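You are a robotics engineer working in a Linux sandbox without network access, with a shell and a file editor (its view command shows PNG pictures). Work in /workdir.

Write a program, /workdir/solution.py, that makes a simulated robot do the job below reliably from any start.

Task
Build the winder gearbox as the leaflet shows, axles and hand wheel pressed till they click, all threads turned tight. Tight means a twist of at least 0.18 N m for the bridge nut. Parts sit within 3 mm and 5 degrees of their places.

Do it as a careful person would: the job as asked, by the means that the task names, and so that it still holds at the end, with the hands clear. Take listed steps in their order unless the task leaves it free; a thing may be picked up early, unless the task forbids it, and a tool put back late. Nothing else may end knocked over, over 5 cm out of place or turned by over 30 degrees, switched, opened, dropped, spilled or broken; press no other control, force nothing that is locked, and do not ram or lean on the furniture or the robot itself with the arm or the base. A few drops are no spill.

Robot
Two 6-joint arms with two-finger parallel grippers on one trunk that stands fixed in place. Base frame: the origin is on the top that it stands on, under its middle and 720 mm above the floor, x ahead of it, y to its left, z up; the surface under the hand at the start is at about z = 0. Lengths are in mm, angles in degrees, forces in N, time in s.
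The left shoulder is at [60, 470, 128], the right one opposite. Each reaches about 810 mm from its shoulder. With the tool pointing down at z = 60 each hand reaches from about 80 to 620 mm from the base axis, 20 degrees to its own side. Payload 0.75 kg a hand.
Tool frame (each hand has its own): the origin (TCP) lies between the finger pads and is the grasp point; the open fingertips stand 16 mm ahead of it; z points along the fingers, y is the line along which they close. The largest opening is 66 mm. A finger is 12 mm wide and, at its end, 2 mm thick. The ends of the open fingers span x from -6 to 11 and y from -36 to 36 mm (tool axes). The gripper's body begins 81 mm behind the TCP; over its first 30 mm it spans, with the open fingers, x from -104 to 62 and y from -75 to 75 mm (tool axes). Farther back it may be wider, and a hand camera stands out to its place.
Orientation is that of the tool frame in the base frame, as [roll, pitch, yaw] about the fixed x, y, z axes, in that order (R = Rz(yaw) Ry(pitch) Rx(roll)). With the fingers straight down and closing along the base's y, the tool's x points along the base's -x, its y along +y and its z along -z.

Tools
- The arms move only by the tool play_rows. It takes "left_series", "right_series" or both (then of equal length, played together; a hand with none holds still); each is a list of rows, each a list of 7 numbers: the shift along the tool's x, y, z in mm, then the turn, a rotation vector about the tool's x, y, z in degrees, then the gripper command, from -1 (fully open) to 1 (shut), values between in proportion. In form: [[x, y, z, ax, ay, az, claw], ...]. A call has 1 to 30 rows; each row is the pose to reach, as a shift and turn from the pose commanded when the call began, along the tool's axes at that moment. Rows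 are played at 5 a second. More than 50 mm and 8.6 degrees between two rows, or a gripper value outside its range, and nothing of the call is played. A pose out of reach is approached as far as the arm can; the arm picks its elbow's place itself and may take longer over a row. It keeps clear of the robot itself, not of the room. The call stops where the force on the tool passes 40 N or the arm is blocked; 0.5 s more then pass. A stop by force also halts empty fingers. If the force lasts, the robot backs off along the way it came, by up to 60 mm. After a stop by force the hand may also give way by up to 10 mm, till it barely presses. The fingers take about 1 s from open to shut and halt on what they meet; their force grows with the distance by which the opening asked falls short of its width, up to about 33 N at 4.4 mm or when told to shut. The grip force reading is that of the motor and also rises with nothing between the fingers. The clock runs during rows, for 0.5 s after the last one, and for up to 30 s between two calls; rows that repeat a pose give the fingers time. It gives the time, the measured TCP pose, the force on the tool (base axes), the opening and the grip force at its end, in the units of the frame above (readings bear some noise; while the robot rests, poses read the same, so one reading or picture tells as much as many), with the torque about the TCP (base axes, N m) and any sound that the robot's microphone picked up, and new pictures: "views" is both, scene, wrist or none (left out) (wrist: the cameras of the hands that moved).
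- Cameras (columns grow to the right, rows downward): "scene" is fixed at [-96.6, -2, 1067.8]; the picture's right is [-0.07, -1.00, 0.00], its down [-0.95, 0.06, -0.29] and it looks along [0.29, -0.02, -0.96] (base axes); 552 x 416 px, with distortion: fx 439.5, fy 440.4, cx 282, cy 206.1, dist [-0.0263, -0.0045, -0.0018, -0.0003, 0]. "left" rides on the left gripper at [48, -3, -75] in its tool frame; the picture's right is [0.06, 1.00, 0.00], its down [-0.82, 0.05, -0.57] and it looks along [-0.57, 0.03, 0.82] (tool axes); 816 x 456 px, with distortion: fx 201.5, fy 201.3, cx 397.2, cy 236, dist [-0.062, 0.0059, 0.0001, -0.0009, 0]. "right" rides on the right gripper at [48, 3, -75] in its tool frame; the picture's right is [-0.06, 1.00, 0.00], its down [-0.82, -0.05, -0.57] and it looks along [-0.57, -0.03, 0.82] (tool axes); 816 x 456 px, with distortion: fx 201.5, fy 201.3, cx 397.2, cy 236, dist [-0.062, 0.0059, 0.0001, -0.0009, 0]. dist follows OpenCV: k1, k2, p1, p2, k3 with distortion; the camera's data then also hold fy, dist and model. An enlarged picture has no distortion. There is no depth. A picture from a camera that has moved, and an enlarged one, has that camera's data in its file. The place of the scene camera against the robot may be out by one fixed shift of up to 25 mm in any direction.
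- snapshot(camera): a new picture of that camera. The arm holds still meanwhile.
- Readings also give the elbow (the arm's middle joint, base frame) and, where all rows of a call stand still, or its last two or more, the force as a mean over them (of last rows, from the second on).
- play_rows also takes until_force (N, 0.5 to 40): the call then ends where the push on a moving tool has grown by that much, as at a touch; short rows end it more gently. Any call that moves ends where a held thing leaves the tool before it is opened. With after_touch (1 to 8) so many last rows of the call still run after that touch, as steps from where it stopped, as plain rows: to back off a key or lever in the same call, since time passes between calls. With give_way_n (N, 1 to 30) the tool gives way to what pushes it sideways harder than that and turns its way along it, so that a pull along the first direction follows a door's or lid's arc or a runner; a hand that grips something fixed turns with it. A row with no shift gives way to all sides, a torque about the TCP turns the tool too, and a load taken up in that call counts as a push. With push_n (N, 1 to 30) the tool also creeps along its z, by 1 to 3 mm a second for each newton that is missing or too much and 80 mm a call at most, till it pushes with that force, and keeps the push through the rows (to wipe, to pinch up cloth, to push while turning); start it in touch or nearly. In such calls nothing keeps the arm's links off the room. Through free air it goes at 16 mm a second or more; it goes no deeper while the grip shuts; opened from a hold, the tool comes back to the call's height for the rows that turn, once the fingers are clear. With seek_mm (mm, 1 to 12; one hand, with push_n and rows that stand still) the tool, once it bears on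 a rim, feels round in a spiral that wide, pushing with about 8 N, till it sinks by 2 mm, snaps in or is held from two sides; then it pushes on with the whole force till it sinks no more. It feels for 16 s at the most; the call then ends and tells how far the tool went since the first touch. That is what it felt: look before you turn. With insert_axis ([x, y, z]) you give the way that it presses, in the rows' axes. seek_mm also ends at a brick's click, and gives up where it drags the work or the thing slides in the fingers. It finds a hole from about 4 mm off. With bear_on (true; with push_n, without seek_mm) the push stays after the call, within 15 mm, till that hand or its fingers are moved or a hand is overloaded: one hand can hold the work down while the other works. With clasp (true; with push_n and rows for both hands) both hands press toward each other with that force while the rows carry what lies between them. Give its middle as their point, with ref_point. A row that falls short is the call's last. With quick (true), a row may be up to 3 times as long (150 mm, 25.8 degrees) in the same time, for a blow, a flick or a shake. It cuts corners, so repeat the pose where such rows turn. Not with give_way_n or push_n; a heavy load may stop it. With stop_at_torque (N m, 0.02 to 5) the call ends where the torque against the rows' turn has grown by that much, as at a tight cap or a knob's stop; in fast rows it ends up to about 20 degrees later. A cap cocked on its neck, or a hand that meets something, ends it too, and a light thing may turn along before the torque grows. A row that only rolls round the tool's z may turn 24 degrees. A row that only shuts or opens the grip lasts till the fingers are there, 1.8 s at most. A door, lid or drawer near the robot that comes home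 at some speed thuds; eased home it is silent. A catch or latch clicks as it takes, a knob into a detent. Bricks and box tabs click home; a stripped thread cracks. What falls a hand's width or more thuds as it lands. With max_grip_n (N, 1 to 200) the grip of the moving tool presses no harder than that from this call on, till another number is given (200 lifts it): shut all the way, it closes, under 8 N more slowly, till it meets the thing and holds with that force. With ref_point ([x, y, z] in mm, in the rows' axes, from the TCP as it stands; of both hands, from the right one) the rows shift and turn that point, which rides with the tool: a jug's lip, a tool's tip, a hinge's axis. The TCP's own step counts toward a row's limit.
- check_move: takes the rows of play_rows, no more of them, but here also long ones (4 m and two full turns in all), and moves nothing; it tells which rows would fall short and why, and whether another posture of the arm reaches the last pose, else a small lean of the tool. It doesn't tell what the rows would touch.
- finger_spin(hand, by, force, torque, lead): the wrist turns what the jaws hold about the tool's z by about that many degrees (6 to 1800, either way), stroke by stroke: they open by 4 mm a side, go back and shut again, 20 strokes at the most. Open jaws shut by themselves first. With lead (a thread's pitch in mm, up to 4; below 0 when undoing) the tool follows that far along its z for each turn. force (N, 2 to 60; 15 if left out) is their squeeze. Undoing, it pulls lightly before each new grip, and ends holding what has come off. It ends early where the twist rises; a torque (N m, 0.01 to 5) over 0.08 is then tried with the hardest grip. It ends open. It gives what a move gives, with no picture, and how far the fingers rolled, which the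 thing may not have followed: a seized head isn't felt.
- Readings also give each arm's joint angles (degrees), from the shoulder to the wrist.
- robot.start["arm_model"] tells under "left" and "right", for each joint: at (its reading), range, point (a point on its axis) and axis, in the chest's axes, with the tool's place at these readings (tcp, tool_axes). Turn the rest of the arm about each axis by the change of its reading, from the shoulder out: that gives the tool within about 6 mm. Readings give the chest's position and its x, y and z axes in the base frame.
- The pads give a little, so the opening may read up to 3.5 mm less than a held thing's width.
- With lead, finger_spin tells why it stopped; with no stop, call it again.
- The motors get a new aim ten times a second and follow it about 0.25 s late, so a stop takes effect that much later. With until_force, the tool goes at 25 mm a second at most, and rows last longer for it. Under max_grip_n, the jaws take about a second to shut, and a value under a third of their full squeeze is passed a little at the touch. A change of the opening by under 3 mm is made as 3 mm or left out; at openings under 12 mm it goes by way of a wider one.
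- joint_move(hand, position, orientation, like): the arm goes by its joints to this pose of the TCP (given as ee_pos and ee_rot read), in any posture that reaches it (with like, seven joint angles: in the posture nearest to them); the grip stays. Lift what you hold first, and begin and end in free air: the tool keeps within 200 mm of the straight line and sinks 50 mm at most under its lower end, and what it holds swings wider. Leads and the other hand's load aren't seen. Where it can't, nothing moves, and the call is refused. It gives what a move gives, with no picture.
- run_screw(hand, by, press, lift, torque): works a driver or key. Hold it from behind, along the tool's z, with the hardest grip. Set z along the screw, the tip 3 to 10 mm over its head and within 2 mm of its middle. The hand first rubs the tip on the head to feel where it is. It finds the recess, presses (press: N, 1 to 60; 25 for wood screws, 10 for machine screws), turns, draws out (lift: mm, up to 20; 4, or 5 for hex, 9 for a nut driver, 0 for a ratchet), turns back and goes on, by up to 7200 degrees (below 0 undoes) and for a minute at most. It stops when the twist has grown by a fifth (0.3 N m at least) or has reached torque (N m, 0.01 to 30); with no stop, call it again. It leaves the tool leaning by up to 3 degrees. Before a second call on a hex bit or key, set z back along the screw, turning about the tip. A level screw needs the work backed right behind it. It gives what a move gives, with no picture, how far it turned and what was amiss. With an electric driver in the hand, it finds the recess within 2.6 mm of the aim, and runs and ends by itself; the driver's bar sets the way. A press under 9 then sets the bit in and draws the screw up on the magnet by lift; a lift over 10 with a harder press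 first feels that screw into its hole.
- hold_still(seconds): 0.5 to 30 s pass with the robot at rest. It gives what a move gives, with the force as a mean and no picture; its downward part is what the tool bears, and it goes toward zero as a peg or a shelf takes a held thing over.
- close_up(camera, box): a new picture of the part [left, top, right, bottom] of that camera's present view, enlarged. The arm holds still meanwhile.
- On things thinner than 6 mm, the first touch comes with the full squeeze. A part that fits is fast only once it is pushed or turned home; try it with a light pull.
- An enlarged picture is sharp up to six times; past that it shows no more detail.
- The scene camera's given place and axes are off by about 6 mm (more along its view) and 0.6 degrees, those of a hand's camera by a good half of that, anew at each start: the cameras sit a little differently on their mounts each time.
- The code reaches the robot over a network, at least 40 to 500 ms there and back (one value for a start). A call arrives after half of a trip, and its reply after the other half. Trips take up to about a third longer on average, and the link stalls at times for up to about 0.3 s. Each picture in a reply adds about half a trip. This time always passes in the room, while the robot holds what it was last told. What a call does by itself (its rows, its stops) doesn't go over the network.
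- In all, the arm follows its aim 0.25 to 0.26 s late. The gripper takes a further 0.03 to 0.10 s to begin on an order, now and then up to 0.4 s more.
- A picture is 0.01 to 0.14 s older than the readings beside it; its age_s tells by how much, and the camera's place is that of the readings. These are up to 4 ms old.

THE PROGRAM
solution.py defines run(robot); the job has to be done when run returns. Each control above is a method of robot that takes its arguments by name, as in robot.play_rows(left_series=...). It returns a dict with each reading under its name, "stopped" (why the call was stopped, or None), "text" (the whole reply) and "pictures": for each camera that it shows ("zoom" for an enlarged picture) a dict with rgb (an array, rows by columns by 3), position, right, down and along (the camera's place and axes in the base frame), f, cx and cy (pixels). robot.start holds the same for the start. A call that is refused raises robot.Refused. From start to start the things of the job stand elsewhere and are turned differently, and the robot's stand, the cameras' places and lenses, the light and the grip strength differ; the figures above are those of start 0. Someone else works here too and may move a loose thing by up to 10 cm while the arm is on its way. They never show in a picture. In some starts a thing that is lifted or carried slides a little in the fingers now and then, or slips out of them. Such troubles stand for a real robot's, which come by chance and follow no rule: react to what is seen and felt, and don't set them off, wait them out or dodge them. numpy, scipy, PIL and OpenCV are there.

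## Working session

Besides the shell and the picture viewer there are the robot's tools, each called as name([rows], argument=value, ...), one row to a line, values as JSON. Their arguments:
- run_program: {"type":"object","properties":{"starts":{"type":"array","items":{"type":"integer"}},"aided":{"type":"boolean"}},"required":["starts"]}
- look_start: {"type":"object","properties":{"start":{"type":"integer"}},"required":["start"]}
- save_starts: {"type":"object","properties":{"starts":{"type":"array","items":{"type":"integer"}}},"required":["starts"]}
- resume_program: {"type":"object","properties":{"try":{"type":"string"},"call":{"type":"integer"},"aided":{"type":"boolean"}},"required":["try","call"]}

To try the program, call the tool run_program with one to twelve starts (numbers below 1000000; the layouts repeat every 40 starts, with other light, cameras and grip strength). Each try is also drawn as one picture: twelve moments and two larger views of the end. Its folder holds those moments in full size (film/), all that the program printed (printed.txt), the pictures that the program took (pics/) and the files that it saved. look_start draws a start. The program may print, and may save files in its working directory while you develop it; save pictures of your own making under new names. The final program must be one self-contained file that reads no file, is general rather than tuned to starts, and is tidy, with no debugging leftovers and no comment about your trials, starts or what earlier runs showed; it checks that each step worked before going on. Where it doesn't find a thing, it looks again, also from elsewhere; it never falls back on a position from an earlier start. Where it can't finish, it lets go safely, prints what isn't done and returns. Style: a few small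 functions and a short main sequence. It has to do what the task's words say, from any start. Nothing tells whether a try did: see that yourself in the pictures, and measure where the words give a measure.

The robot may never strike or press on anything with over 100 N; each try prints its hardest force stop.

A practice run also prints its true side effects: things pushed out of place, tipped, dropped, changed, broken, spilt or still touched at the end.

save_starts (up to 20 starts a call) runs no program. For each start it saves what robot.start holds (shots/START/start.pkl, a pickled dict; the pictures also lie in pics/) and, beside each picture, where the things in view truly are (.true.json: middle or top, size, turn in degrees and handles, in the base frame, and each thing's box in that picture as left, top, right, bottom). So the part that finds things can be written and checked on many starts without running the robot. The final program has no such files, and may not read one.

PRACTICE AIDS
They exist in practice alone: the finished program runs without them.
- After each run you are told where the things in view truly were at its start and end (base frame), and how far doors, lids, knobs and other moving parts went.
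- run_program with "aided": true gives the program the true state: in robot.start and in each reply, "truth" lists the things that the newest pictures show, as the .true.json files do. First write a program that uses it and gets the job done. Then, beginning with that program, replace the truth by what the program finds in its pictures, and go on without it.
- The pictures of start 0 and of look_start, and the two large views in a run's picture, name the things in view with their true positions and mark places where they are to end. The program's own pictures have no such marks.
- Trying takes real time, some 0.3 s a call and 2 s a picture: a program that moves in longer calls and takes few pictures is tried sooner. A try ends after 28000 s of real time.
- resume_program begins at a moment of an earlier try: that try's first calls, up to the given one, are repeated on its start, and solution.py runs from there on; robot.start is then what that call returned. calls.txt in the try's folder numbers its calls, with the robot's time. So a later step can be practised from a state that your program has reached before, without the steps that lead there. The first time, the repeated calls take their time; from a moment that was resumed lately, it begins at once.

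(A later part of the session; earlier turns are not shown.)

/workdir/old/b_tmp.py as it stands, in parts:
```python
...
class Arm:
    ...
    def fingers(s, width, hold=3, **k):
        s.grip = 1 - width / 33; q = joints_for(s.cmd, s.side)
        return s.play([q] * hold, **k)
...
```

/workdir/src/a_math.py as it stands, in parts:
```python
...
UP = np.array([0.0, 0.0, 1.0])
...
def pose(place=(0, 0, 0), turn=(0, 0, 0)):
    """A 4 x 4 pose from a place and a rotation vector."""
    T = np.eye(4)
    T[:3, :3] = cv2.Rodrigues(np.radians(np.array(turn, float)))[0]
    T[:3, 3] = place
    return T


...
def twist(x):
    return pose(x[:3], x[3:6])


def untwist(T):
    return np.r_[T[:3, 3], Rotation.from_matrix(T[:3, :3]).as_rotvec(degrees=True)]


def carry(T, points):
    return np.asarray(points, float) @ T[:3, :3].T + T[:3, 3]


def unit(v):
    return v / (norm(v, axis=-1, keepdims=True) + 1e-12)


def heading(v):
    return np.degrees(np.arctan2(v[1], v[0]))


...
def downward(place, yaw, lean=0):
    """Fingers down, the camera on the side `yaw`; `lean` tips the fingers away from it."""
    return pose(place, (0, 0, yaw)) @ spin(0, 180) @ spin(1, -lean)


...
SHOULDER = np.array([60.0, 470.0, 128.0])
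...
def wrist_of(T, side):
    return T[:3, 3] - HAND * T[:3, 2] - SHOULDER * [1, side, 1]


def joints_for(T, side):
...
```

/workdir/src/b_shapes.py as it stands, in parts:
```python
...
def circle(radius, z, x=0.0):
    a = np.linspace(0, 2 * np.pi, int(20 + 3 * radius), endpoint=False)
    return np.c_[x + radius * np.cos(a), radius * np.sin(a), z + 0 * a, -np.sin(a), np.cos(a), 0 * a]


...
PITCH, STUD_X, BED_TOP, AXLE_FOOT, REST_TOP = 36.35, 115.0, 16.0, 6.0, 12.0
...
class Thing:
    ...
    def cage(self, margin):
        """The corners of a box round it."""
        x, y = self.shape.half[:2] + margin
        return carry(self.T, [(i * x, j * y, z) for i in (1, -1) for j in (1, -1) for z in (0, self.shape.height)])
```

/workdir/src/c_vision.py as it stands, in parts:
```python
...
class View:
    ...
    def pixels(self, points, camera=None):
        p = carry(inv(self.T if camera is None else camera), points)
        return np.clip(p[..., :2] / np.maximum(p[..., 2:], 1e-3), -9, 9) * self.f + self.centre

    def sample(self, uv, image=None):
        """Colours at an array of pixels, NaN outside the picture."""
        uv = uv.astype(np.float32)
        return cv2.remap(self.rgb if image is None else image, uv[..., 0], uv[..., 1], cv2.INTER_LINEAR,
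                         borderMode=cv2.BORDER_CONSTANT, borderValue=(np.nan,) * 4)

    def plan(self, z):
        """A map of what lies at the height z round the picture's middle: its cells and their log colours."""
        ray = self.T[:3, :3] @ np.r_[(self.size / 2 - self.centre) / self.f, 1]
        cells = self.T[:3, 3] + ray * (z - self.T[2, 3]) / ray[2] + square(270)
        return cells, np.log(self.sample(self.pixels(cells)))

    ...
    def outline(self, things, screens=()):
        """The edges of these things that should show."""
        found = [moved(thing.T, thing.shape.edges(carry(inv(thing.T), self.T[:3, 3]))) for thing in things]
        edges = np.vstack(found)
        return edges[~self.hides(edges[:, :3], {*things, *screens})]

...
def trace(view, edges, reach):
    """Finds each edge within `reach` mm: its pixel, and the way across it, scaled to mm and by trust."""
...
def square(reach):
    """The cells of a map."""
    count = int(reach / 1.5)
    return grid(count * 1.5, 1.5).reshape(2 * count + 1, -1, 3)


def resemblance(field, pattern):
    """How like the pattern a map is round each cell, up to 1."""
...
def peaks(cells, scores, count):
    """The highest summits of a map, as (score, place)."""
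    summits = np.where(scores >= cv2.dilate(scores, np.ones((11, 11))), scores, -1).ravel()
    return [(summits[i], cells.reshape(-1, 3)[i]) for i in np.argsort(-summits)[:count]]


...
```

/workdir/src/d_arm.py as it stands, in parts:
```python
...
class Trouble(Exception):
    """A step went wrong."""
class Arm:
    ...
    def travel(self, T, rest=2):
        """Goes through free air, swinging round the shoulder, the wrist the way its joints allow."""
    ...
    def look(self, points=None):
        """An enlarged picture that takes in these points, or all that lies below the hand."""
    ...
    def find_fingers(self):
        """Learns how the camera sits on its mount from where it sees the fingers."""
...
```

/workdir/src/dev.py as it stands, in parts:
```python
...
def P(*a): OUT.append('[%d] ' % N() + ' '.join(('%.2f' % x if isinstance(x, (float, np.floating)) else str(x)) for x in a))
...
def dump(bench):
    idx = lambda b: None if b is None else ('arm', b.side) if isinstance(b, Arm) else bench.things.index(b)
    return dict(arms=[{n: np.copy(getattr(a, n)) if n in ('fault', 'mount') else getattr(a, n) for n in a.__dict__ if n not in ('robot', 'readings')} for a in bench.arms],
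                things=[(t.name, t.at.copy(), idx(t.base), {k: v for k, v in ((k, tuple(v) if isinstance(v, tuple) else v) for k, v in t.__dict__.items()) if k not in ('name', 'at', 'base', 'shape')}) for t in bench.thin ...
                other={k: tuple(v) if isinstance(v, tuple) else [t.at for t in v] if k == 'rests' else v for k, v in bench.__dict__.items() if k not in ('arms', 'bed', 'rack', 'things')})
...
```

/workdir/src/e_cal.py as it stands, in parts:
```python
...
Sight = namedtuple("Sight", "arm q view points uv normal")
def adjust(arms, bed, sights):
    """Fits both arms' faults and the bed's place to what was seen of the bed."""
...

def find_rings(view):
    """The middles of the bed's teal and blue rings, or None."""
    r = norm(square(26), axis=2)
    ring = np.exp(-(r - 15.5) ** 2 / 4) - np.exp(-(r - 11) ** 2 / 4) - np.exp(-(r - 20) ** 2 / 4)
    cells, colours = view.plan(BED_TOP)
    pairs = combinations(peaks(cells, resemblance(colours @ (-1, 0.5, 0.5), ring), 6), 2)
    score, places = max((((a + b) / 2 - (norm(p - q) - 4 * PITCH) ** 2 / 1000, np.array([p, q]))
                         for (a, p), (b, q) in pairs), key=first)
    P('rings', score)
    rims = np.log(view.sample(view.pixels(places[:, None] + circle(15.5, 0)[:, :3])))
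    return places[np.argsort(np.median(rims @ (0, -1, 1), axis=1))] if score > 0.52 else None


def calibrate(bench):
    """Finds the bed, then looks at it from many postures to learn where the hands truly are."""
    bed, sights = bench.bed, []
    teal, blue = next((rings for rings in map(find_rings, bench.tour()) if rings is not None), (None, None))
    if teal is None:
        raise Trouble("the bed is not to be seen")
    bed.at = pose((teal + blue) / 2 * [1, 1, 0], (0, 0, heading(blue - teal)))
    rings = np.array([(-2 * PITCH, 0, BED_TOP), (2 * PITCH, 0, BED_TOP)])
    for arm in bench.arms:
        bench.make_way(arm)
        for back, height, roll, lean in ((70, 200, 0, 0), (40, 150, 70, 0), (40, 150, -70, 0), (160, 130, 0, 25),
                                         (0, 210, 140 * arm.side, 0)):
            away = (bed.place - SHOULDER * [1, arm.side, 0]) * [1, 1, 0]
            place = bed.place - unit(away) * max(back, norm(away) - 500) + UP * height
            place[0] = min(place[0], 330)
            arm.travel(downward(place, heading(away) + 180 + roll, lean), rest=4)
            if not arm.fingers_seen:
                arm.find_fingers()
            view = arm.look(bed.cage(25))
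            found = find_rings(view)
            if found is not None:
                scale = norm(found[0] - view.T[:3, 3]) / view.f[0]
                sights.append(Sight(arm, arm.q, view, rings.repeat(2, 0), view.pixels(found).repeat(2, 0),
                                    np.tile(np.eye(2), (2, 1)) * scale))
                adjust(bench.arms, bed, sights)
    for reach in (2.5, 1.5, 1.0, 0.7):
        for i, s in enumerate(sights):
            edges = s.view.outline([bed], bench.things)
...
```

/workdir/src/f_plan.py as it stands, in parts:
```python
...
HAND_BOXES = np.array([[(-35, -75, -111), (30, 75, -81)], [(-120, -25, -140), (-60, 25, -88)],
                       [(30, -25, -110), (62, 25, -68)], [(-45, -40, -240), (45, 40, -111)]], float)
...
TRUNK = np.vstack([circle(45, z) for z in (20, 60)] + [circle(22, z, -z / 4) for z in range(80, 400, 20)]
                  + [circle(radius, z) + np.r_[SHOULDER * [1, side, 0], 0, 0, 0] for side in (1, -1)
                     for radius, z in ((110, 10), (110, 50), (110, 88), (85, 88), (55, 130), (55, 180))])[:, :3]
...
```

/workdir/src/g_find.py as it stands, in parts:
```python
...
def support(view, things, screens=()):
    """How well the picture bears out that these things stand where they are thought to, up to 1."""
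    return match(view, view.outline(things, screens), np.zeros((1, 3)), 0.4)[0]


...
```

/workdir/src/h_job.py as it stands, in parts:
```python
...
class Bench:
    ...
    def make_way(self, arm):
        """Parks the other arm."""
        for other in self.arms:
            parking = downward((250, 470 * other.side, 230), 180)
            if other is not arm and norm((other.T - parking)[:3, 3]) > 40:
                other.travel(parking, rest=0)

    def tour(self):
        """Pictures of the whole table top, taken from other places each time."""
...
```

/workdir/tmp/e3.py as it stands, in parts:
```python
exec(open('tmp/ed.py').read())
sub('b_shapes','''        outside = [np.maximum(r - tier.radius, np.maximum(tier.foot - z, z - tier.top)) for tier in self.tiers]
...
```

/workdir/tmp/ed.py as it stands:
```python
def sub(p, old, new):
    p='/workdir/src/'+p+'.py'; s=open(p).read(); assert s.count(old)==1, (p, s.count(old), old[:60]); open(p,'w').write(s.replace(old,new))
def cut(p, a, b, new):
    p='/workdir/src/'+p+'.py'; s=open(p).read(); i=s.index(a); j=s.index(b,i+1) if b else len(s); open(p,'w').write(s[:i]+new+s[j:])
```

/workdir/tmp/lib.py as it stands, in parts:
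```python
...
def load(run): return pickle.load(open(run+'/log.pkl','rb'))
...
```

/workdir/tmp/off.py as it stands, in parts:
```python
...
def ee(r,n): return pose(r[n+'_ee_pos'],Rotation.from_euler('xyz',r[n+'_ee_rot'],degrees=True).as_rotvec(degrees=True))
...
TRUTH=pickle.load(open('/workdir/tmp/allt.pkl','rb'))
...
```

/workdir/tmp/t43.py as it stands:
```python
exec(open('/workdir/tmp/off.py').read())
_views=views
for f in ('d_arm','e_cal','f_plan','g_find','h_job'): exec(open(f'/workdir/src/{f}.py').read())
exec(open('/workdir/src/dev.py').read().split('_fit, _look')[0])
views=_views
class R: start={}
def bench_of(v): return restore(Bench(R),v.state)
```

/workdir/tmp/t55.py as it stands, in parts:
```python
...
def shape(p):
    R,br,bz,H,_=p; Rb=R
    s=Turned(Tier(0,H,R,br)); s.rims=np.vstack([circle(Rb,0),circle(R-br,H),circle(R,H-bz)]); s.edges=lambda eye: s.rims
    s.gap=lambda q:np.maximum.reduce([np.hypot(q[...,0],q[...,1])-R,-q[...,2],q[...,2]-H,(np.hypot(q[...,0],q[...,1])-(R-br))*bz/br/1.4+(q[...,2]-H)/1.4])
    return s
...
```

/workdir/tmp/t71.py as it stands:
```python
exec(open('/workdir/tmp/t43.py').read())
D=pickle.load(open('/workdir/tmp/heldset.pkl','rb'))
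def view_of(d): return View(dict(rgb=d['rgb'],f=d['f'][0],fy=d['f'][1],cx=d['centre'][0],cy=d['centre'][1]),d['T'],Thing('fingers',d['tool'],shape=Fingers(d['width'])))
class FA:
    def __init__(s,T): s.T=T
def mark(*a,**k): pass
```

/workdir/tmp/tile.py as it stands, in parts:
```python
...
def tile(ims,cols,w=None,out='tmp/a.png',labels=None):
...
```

```bash
cd /workdir && python3 - <<'EOF'
exec(open('/workdir/tmp/off.py').read())
L=pickle.load(open('/workdir/runs/048_start6/log.pkl','rb'))
c,k,r=L[423]; print(r['text'][:1500]); T0=ee(L[421][2],'left')
for row in k['left_series']:
    T=T0@twist(np.array(row[:6])); print(T[:3,3].round(0),joints_for(T,1).round(0),norm(wrist_of(T,1)).round(0))
import glob,re
for f in sorted(glob.glob('/workdir/runs/04[0-9]*/log.pkl')):
    for n,(c,k,r) in enumerate(pickle.load(open(f,'rb'))):
        for l in r['text'].split('\n'):
            if 'out of reach' in l: print(f[14:26],n,l[:150],r['left_ee_pos'] if 'left_series' in k else r['right_ee_pos'])
EOF
```

```text
time: 703.1
left_ee_pos: [95.6, 53.3, 31.4]
left_ee_rot: [176.6, -0.2, 105.5]
left_ft_force: [0.6, -1.9, 4.1]
left_moment: [0.15, -0.07, 0.04]
left_gripper_width: 42.1
left_finger_force: 0.1
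left_joint angles: [86.7, 21.3, 0.0, 99.8, -3.8, 59.9, 14.0]
left_elbow: [69.9, 306.1, 385.8]
left hand out of reach, approached as far as the arm can: row 2 (row 2: the arm would meet the robot's body; short by 3.0 mm and 0.0 degrees)
right_ee_pos: [247.1, -465.9, 229.5]
right_ee_rot: [178.9, -0.6, -176.7]
right_ft_force: [4.4, 1.6, 1.9]
right_moment: [0.04, -0.05, -0.13]
right_gripper_width: 40.7
right_finger_force: 0.0
right_joint angles: [0.1, -32.3, 0.0, 119.3, 1.1, 93.8, -3.1]
right_elbow: [-49.9, -470.0, 413.2]
left joints allow a turn about the tool's z of: [50.0, -160.0]
chest position: [0.1, -0.1, 128.0]
chest axes: [[1.0, 0.0, 0.0], [0.0, 1.0, 0.0], [0.0, 0.0, 1.0]]
[97. 54. 36.] [-86.  21. 100.   4.  61. -14.] 434.0
[96. 53. 29.] [-86.  22. 100.   3.  59. -13.] 433.0
[96. 53. 29.] [-86.  22. 100.   3.  59. -13.] 433.0
[96. 53. 29.] [-86.  22. 100.   3.  59. -13.] 433.0
048_start6/l 423 left hand out of reach, approached as far as the arm can: row 2 (row 2: the arm would meet the robot's body; short by 3.0 mm and 0.0 degrees) [95.6, 53.3, 31.4]
```

```bash
cd /workdir && cat > tmp/t78.py <<'EOF'
exec(open('/workdir/tmp/t43.py').read())
rows=[]
body=TRUNK[abs(TRUNK[:,1])<100]
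for f in sorted(glob.glob('/workdir/runs/04[4-9]*/log.pkl')):
    for n,(c,k,r) in enumerate(pickle.load(open(f,'rb'))):
        if c!='play_rows': continue
        nm='left' if 'left_series' in k else 'right'; T=ee(r,nm)
        if norm(T[:2,3])<150 and T[2,3]<150:
            p=carry(inv(T),body); room=min(np.maximum(low-p,p-high).max(-1).min() for low,high in HAND_BOXES)
            rows.append((round(room),f[14:26],n,T[:3,3].round(0),round(heading(T[:3,0])),'reach' in r['text']))
for r in sorted(rows,key=lambda r:r[0])[:25]: print(r)
import collections
t=TRUTH[list(TRUTH)[0]] if isinstance(TRUTH,dict) else TRUTH[0]
print(type(t), str(t)[:300])
near=[]
for s,ts in TRUTH.items():
    for x in (ts if isinstance(ts,list) else ts.values()):
        if isinstance(x,dict) and 'centre' in x: near.append((round(norm(x['centre'][:2])),s,x['name'],x['centre']))
print(sorted(near)[:12])
EOF
python3 tmp/t78.py
```

```text
(17, '048_start7/l', 902, array([ 77., -13.,  29.]), -180, False)
(17, '048_start7/l', 903, array([ 77., -11.,  29.]), -180, False)
(19, '048_start7/l', 904, array([ 77., -11.,  48.]), -180, False)
(20, '048_start7/l', 900, array([ 78., -16.,  40.]), -180, False)
(23, '044_start12/', 17, array([94., 58., 17.]), -106, False)
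(25, '044_start12/', 15, array([94., 59., 19.]), -106, False)
(25, '044_start12/', 16, array([94., 59., 19.]), -106, False)
(25, '048_start6/l', 413, array([93., 50., 31.]), -102, False)
(25, '048_start6/l', 424, array([95., 54., 30.]), 105, False)
(25, '048_start6/l', 454, array([96., 53., 30.]), 105, False)
(25, '048_start6/l', 455, array([95., 53., 30.]), 105, False)
(26, '048_start6/l', 411, array([92., 49., 44.]), -102, False)
(26, '048_start6/l', 414, array([94., 51., 27.]), -102, False)
(26, '048_start6/l', 415, array([94., 50., 27.]), -102, False)
(26, '048_start6/l', 416, array([94., 51., 27.]), -102, False)
(26, '048_start6/l', 423, array([96., 53., 31.]), 105, True)
(30, '048_start6/l', 421, array([96., 54., 44.]), 106, False)
(30, '048_start6/l', 452, array([96., 54., 44.]), 106, False)
(30, '048_start6/l', 456, array([96., 52., 52.]), 105, False)
(32, '044_start12/', 14, array([94., 60., 26.]), -106, False)
(34, '044_start12/', 24, array([93., 43., 24.]), 61, False)
(34, '044_start12/', 25, array([92., 43., 24.]), 61, False)
(34, '048_start7/l', 905, array([ 77., -11., 122.]), -180, False)
(35, '048_start6/l', 410, array([ 95.,  47., 125.]), -102, False)
(35, '048_start6/l', 417, array([ 92.,  51., 122.]), -102, False)
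<class 'list'> [{'name': 'gearbox bed', 'centre': [213.0, 36.0, 39.0], 'size': [260.0, 76.0, 78.0], 'yaw': -102.0, 'tilt': 0, 'foot_top_z': [0.0, 78.0], 'box': [422, -20, 696, 118]}, {'name': 'short spacer', 'centre': [295.0, 310.0, 4.0], 'size': [13.0, 13.0, 9.0], 'yaw': 98.0, 'tilt': 0, 'foot_top_z': [0.0, 9.0],
[(107, 38, 'medium spacer', [102.0, 33.0, 9.0]), (108, 28, 'input gear', [67.0, -85.0, 34.0]), (109, 27, 'double gear', [88.0, -65.0, 9.0]), (112, 33, 'short spacer', [112.0, -3.0, 4.0]), (117, 35, 'medium spacer', [73.0, 92.0, 9.0]), (120, 31, 'double gear', [63.0, -102.0, 9.0]), (122, 39, 'gearbox bed', [115.0, -40.0, 39.0]), (125, 36, 'short spacer', [84.0, 92.0, 4.0]), (126, 24, 'medium spacer', [98.0, -79.0, 9.0]), (134, 29, 'pillar', [127.0, 43.0, 24.0]), (136, 25, 'medium spacer', [65.0, 119.0, 9.0]), (142, 9, 'double gear', [141.0, -13.0, 9.0])]
```

```bash
cd /workdir && cat tmp/t62.py; head -c 1500 runs/048_start3/out.txt; ls runs | tail -40 | tr '\n' ' '; ls shots | wc -l
```

```text
exec(open('/workdir/tmp/t43.py').read())
import sys
V=[v for v in views(sys.argv[1]) if v.n<=int(sys.argv[2]) and v.who!='find_fingers']; fs=[]
for v in V:
    b=bench_of(v); im=draw(v,v.outline([b.bed]) if b.bed.place[2]>-10 else np.zeros((0,3))); f='/workdir/tmp/c%d.jpg'%v.n; cv2.imwrite(f,im); fs.append(f)
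print(*fs)
[5] rings -0.00
[7] rings 0.43
[9] rings -0.71
[11] rings -1.48
[13] rings 0.22
[16] rings 0.58
[19]   fit find_fingers 124 0.99 [-0.15 -0.05  1.58 -0.03]
[20] rings 0.51
[22] rings 0.22
[25] rings 0.67
[27] rings -1.25
[30] rings 0.27
[34]   fit find_fingers 124 1.00 [ 0.18 -0.49  0.67 -0.26]
[35] rings 0.64
[37] rings 0.61
[40] rings 0.63
[42] rings 0.52
[45] rings 0.69
[45] calibrated 6 [-3.59  5.79 -5.28  4.11 -9.35  8.11] [19.42  1.39 -1.87 -3.36  1.12 -3.83] [ 185.96 -195.27    0.      0.      0.    130.28]
[67] found double gear 0.16 [ 132.83 -292.89    0.  ] 11.25
[69]   fit locate 317 0.08 [-0.28 -0.11 -0.01 -0.2 ]
[69] found double gear 0.13 [ 117.75 -298.      0.  ] 3.75
[71]   fit locate 317 0.32 [-0.1   0.32  0.57 -0.4 ]
[73]   fit locate 317 0.15 [ 0.01 -0.25 -0.04  0.71]
[73] found double gear 0.10 [ 309.3  -237.53    0.  ] 11.25
[75]   fit locate 317 0.56 [-0.13  0.26  0.69  0.03]
[77]   fit locate 317 0.30 [-0.39  0.33 -0.17  0.21]
[77] confirm [ 309.38 -226.54   -8.77]
[77] found output gear 0.13 [ 368.76 -310.23    0.  ] 0.00
[79]   fit locate 288 0.09 [ 0.07  0.15 -0.03 -0.73]
[79] found output gear 0.13 [ 349.9  -314.03    0.  ] 3.75
[81]   fit locate 290 0.33 [ 0.26 -0.17  0.3  -1.34]
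[83]   fit locate 319 0.20 [-0.16  0.56  0.07  0.56]
[83] found output gear 0.11 [ 316.12 -324.1     0.  ] 0.00
[85]   fit locate 288 0.09 [ 0.01 -0.32 -0.01  0.71]
[85] found input gear 0.16 [ 363.2  -385.23    0.  ] 0.00
[87]   fit locate 355 0.10 [-0.42  0.08  0.03  0.2 031_start0 032_start0 033_start0 034_start0 035_start1 035_start12 035_start15 035_start21 035_start24 035_start3 035_start30 035_start39 035_start5 035_start8 036_start1 036_start12 036_start30 036_start8 037_start12 038_start12 039_start1 039_start12 039_start30 039_start8 040_start12 041_start12 042_start12 043_start12 044_start12 045_start12 046_start12 047_start12 048_start1 048_start2 048_start3 048_start4 048_start5 048_start6 048_start7 048_start8 40
```

```bash
cd /workdir && cat > tmp/t79.py <<'EOF'
exec(open('/workdir/tmp/t43.py').read())
D=[]
for run in sorted(glob.glob('/workdir/runs/03[569]*')+glob.glob('/workdir/runs/048*')):
    run=run.split('/')[-1]; s=int(run.split('start')[1]); tb=[t for t in TRUTH[s] if t['name']=='gearbox bed']
    if not tb or not os.path.exists(f'/workdir/runs/{run}/views.pkl'): continue
    V=pickle.load(open(f'/workdir/runs/{run}/views.pkl','rb'))
    if not V or V[0]['n']>10: continue
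    for v in views(run):
        if v.who not in('tour','calibrate','find_fingers') or v.n>70: break
        if v.who=='find_fingers': continue
        cells,col=v.plan(BED_TOP)
        D.append(dict(run=run,n=v.n,who=v.who,T=v.T,tool=v.tool,rgb=(v.rgb-8).astype(np.uint8),f=v.f,centre=v.centre,width=v.fingers.shape.width,bed=tb[0]))
pickle.dump(D,open('/workdir/tmp/ringset.pkl','wb')); print(len(D),{d['run'] for d in D})
EOF
python3 tmp/t79.py
cat > tmp/t80.py <<'EOF'
exec(open('/workdir/tmp/t71.py').read())
D=pickle.load(open('/workdir/tmp/ringset.pkl','rb'))
r=norm(square(26),axis=2); band=lambda c:np.exp(-(r-c)**2/4)
TR=[];FA_=[]
for d in D:
    v=view_of(d); cells,col=v.plan(BED_TOP); field=col@(-1,.5,.5)
    sc=np.minimum(resemblance(field,band(15.5)-band(11)),resemblance(field,band(15.5)-band(20)))
    old=resemblance(field,band(15.5)-band(11)-band(20))
    B=pose(d['bed']['centre'],(0,0,d['bed']['yaw'])); R=carry(B,[(-2*PITCH,0,0),(2*PITCH,0,0)])[:,:2]
    pk=peaks(cells,sc,6); got=[]
    for s,p in pk:
        dist=norm(R-p[:2],axis=1)
        i=norm(cells-p,axis=2).argmin()
        hue=np.median(np.log(v.sample(v.pixels((p+circle(15.5,0)[:,:3])[None])))[0]-np.log(v.sample(v.pixels((p+circle(10,0)[:,:3])[None])))[0],axis=0)
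        (TR if dist.min()<38 and s>0.3 else FA_).append((round(float(s),2),round(float(old.ravel()[i]),2),d['run'],d['n'],round(dist.min()),hue.round(2)))
print(np.percentile([t[0] for t in TR],[0,5,25,50,90]),len(TR))
for t in sorted(TR,key=first)[:25]: print('T',t)
for t in sorted(FA_,key=first)[-15:]: print('F',t)
EOF
python3 tmp/t80.py
```

```text
590 {'035_start12', '048_start7', '036_start8', '039_start12', '035_start21', '048_start8', '039_start1', '035_start24', '036_start1', '035_start5', '048_start4', '039_start30', '035_start1', '035_start39', '036_start12', '035_start8', '035_start3', '048_start1', '048_start3', '048_start6', '035_start30', '048_start5', '035_start15', '039_start8', '036_start30', '048_start2'}Traceback (most recent call last):
  File "/workdir/tmp/t80.py", line 14, in <module>
    hue=np.median(np.log(v.sample(v.pixels((p+circle(15.5,0)[:,:3])[None])))[0]-np.log(v.sample(v.pixels((p+circle(10,0)[:,:3])[None])))[0],axis=0)
                  ~~~~~~~~~~~~~~~~~~~~~~~~~~~~~~~~~~~~~~~~~~~~~~~~~~~~~~~~~~~~~^~~~~~~~~~~~~~~~~~~~~~~~~~~~~~~~~~~~~~~~~~~~~~~~~~~~~~~~~~~~
ValueError: operands could not be broadcast together with shapes (66,3) (50,3) 
```

```bash
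cd /workdir && sed -i 's/circle(10,0)\[:,:3\]/0.65*circle(15.5,0)[:,:3]/' tmp/t80.py && python3 tmp/t80.py
```

```text
[0.32 0.46 0.7  0.74 0.79] 739
T (0.32, 0.34, '035_start15', 48, 13, array([-0.  ,  0.01,  0.01], dtype=float32))
T (0.32, 0.34, '035_start8', 24, 1, array([0.02, 0.04, 0.03], dtype=float32))
T (0.34, 0.37, '039_start12', 13, 5, array([-0.02, -0.02,  0.01], dtype=float32))
T (0.36, 0.39, '039_start30', 13, 2, array([-0.06, -0.08, -0.08], dtype=float32))
T (0.36, 0.44, '048_start6', 48, 7, array([-0.12, -0.02, -0.03], dtype=float32))
T (0.37, 0.43, '035_start1', 53, 11, array([-1.11, -0.67, -0.69], dtype=float32))
T (0.37, 0.39, '035_start3', 7, 38, array([-0.08, -0.03, -0.05], dtype=float32))
T (0.38, 0.41, '036_start30', 13, 4, array([-0.08, -0.13, -0.07], dtype=float32))
T (0.38, 0.41, '048_start4', 13, 9, array([-0.63, -0.52, -0.53], dtype=float32))
T (0.39, 0.44, '036_start1', 53, 10, array([-0.99, -0.64, -0.66], dtype=float32))
T (0.39, 0.42, '036_start8', 13, 6, array([-0.05, -0.04, -0.03], dtype=float32))
T (0.39, 0.43, '039_start1', 53, 8, array([-0.77, -0.52, -0.53], dtype=float32))
T (0.39, 0.41, '039_start8', 13, 8, array([-0.05, -0.04, -0.04], dtype=float32))
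T (0.39, 0.44, '048_start1', 53, 8, array([-0.85, -0.6 , -0.62], dtype=float32))
T (0.39, 0.42, '048_start8', 13, 10, array([-0.07, -0.06, -0.05], dtype=float32))
T (0.4, 0.49, '035_start15', 13, 13, array([0.13, 0.22, 0.4 ], dtype=float32))
T (0.4, 0.43, '035_start8', 13, 9, array([-0.05, -0.05, -0.05], dtype=float32))
T (0.4, 0.42, '048_start5', 50, 4, array([-0.05, -0.06, -0.05], dtype=float32))
T (0.41, 0.44, '035_start8', 50, 4, array([-0.43, -0.38, -0.17], dtype=float32))
T (0.41, 0.55, '048_start1', 20, 37, array([-0.56, -0.51, -0.32], dtype=float32))
T (0.41, 0.44, '048_start2', 13, 4, array([-0.88, -0.8 , -0.54], dtype=float32))
T (0.41, 0.43, '048_start5', 24, 8, array([-0.04, -0.02, -0.03], dtype=float32))
T (0.42, 0.45, '035_start12', 25, 4, array([-0.06, -0.04, -0.03], dtype=float32))
T (0.42, 0.44, '036_start12', 13, 4, array([-0.  , -0.01,  0.01], dtype=float32))
T (0.42, 0.47, '039_start12', 54, 5, array([nan, nan, nan], dtype=float32))
F (0.51, 0.6, '035_start5', 24, 41, array([-0.42, -0.29,  0.01], dtype=float32))
F (0.51, 0.6, '048_start3', 42, 63, array([-0.38, -0.1 , -0.11], dtype=float32))
F (0.56, 0.65, '048_start3', 45, 105, array([-0.5 , -0.37,  0.02], dtype=float32))
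F (0.57, 0.67, '035_start5', 48, 57, array([-0.48, -0.36, -0.06], dtype=float32))
F (0.58, 0.64, '048_start3', 63, 121, array([-0.41, -0.25,  0.11], dtype=float32))
F (0.61, 0.64, '035_start30', 32, 205, array([-0.11, -0.07, -0.07], dtype=float32))
F (0.62, 0.72, '039_start30', 32, 202, array([-0.34, -0.23, -0.22], dtype=float32))
F (0.62, 0.72, '048_start5', 22, 42, array([-0.51, -0.13, -0.14], dtype=float32))
F (0.64, 0.74, '035_start5', 22, 42, array([-0.46, -0.11, -0.13], dtype=float32))
F (0.7, 0.77, '048_start3', 40, 65, array([-0.66, -0.1 , -0.11], dtype=float32))
F (0.71, 0.82, '048_start3', 37, 63, array([-0.44, -0.03, -0.05], dtype=float32))
F (0.75, 0.81, '048_start3', 61, 52, array([-1.04, -0.59, -0.62], dtype=float32))
F (0.75, 0.82, '048_start3', 61, 106, array([-0.91, -0.49,  0.12], dtype=float32))
F (0.77, 0.84, '048_start3', 45, 61, array([-0.79, -0.08, -0.1 ], dtype=float32))
F (0.81, 0.87, '048_start3', 63, 45, array([-0.79, -0.14, -0.16], dtype=float32))
```

```bash
cd /workdir && cat > tmp/e4.py <<'EOF'
exec(open('tmp/ed.py').read())
cut('e_cal','def find_rings(',None,'''def find_rings(view):
    """The middles of the bed's teal and blue rings, as far as they show, by their x on the bed."""
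    inner, ring, outer = (np.exp(-(norm(square(26), axis=2) - radius) ** 2 / 4) for radius in (11, 15.5, 20))
    cells, colours = view.plan(BED_TOP)
    scores = np.minimum(*(resemblance(colours @ (-1, 0.5, 0.5), ring - beside) for beside in (inner, outer)))
    found, rim = {}, circle(15.5, 0)[:, :3]
    for score, place in peaks(cells, scores, 3):
        on, within = np.log(view.sample(view.pixels(np.array([place + rim, place + 0.65 * rim]))))
        red, green, blue = np.median(np.nan_to_num(on - within), axis=0)
        if score > 0.55 and blue - red > 0.2:
            found.setdefault(2 * PITCH * (1 if blue - green > green - red else -1), place)
    P('rings', list(found))
    return found


def find_bed(bench):
    """Places the bed roughly, by its two rings."""
    rings = {}
    for view in bench.tour():
        rings.update(find_rings(view))
        if len(rings) == 2:
            teal, blue = (rings[x] for x in sorted(rings))
            bench.bed.at = pose((teal + blue) / 2 * [1, 1, 0], (0, 0, heading(blue - teal)))
            return
    raise Trouble("the bed is not to be seen")


def calibrate(bench):
    """Looks at the bed from many postures to learn where the hands truly are."""
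    bed, sights = bench.bed, []
    for arm in bench.arms:
        arm.fault = np.zeros(12)
    find_bed(bench)
    for arm in bench.arms:
        bench.make_way(arm)
        for back, height, roll, lean in ((70, 200, 0, 0), (40, 150, 70, 0), (40, 150, -70, 0), (160, 130, 0, 25),
                                         (0, 210, 140 * arm.side, 0)):
            away = (bed.place - SHOULDER * [1, arm.side, 0]) * [1, 1, 0]
            place = bed.place - unit(away) * max(back, norm(away) - 500) + UP * height
            place[0] = min(place[0], 330)
            arm.travel(downward(place, heading(away) + 180 + roll, lean), rest=4)
            if not arm.fingers_seen:
                arm.find_fingers()
            view = arm.look(bed.cage(25))
            rings = find_rings(view)
            if rings:
                points, seen = np.repeat([[(x, 0, BED_TOP) for x in rings], list(rings.values())], 2, axis=1)
                scale = norm(seen[0] - view.T[:3, 3]) / view.f[0]
                sights.append(Sight(arm, arm.q, view, points, view.pixels(seen), np.tile(np.eye(2), (len(rings), 1)) * scale))
                adjust(bench.arms, bed, sights)
    for reach in (2.5, 1.5, 1.0, 0.7) if sights else ():
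        for i, s in enumerate(sights):
            edges = s.view.outline([bed], bench.things)
            sights[i] = Sight(*s[:3], carry(inv(bed.T), edges[:, :3]), *trace(s.view, edges, reach))
        adjust(bench.arms, bed, sights)
    P('calibrated', np.array([support(s.view, [bed]) for s in sights]), bench.arms[0].fault[:6], bench.arms[1].fault[:6], untwist(bed.T))
    if any(sum(s.arm is arm and support(s.view, [bed]) > 0.3 for s in sights) < 3 for arm in bench.arms):
        raise Trouble("the hands' pictures of the bed do not agree")
    bench.calibrated = True
''')
EOF
python3 tmp/e4.py
cat > tmp/t81.py <<'EOF'
exec(open('/workdir/tmp/t71.py').read())
import collections
D=pickle.load(open('/workdir/tmp/ringset.pkl','rb')); S=collections.defaultdict(str); H={-1:[],1:[]}
for d in D:
    v=view_of(d); f=find_rings(v); B=pose(d['bed']['centre'],(0,0,d['bed']['yaw']))
    S[d['run']]+=' '+d['who'][0]+''.join('TB'[x>0]+('' if norm((carry(B,(x,0,0))-p)[:2])<45 else '!%d'%norm((carry(B,(x,0,0))-p)[:2])) for x,p in sorted(f.items(),key=first))
    for x,p in f.items():
        rim=circle(15.5,0)[:,:3]; on,w=np.log(v.sample(v.pixels(np.array([p+rim,p+.65*rim])))); r,g,b=np.median(np.nan_to_num(on-w),axis=0); H[np.sign(x)].append(((b-g)/(b-r),b-r))
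for k in S: print(k,S[k])
for k in H: print(k,np.percentile(H[k],[0,1,50,99,100],axis=0).T)
EOF
python3 tmp/t81.py
```

```text
035_start1  tT t t t t tTB cT cTB cT cT cTB cTB cB cTB cB cTB tTB t t t t tTB t t tB t
035_start12  tTB cTB cTB cT cTB cTB cTB cB cTB cB cTB tTB tTB tT tT t tTB tTB tB t t
035_start15  tTB cTB cTB cT cTB cTB cTB cB cTB cTB cTB tTB tT tT tT t tTB tB tB tB t
035_start21  tT tT t t t tT tTB cTB cB cT cTB cT cTB cTB cB cTB cTB tT tT t t t tT tTB tTB tT t
035_start24  tT tT cTB cB cT cTB cT cTB cB cTB cTB cTB tT tT t t t tTB tTB tTB tTB tB
035_start3  t tB t t t tT tTB cTB cB cTB cTB cTB cT cTB cTB cTB cTB t tB t t t tT tTB tTB tT t
035_start30  tTB cTB cTB cT cTB cTB cTB cB cTB cTB cTB tTB tT tT tT t tTB tB t tB t
035_start39  t tTB cTB cTB cB cTB cTB cTB cTB cT cTB cB t tTB tB t t t tTB tT t t
035_start5  tTB cTB cTB cT cTB cTB cTB c cB c cB tTB tTB t tT t t tB!56 t t t
035_start8  tTB cTB cTB cT cTB cTB cTB cB cTB cB cTB tTB tT t tT t tTB tB t tB t
036_start1  tT t t t t tTB cT cB cT cTB cTB cTB cB cTB cB cTB tTB t t t t tTB t t tB t
036_start12  tTB cTB cTB cT cTB cTB cTB cB cTB cB cTB tTB tTB tT tT t tTB tTB tB t t
036_start30  tTB cTB cTB cT cTB cTB cTB cB cTB cB cTB tTB t t tT t tTB t t tB t
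036_start8  tTB cTB cTB cT cTB cTB cTB cB cTB cTB cTB tTB t t tT t tTB t t tB t
039_start1  tT t t t t tTB cT cB cT cTB cTB cTB cB cTB cTB cTB tTB t t t t tTB t t tB t
039_start12  tTB cTB cTB cT cTB cTB cTB cB cTB cTB cTB tTB tTB tT tT t tTB tTB tB t t
039_start30  tTB cTB cTB cT cTB cTB cTB cB cTB cTB cTB tTB t t tT t tTB t t tB t
039_start8  tTB cTB cTB cT cTB cTB cTB cB cTB cTB cTB tTB t t tT t tTB t t tB t
048_start1  tT t t t t tTB cT cTB cT cTB cTB cTB cB cTB cB cTB tTB t t t t tTB t t tB t
048_start2  tTB cTB cTB cT cTB cTB cTB cB cTB cTB cTB tTB t t tT t tTB t t tB t
048_start3  t tB t t t tT cT c cTB c c cT cT!62 cT!93 c cT!91B!104 t t t t t t tT!94B!106 tT!106B!120 t t
048_start4  tTB cTB cTB cB cTB cTB cTB cT cTB cTB cB tTB tB t tB t tTB tT t tT t
048_start5  tTB cTB cTB cT cTB cTB cTB cB cTB cTB cTB tTB t t tT t tTB tB t tB t
048_start6  tTB cB cTB cB cTB cTB cTB cT cTB cTB cB tTB tTB tB tB t t tTB tT t t
048_start7  tT t t t t tTB cTB cTB cT cTB cT cTB cB cTB cB cT tT t t t t tTB t t tTB t
048_start8  tTB cTB cTB cT cTB cTB cTB cB cTB cTB cT tTB t t tT t tTB t t tB t
-1 [[-0.1  -0.09 -0.04 -0.    0.03]
 [ 0.2   0.22  0.59  0.89  0.91]]
1 [[0.58 0.59 0.66 0.81 0.84]
 [0.21 0.24 0.72 0.98 1.03]]
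```

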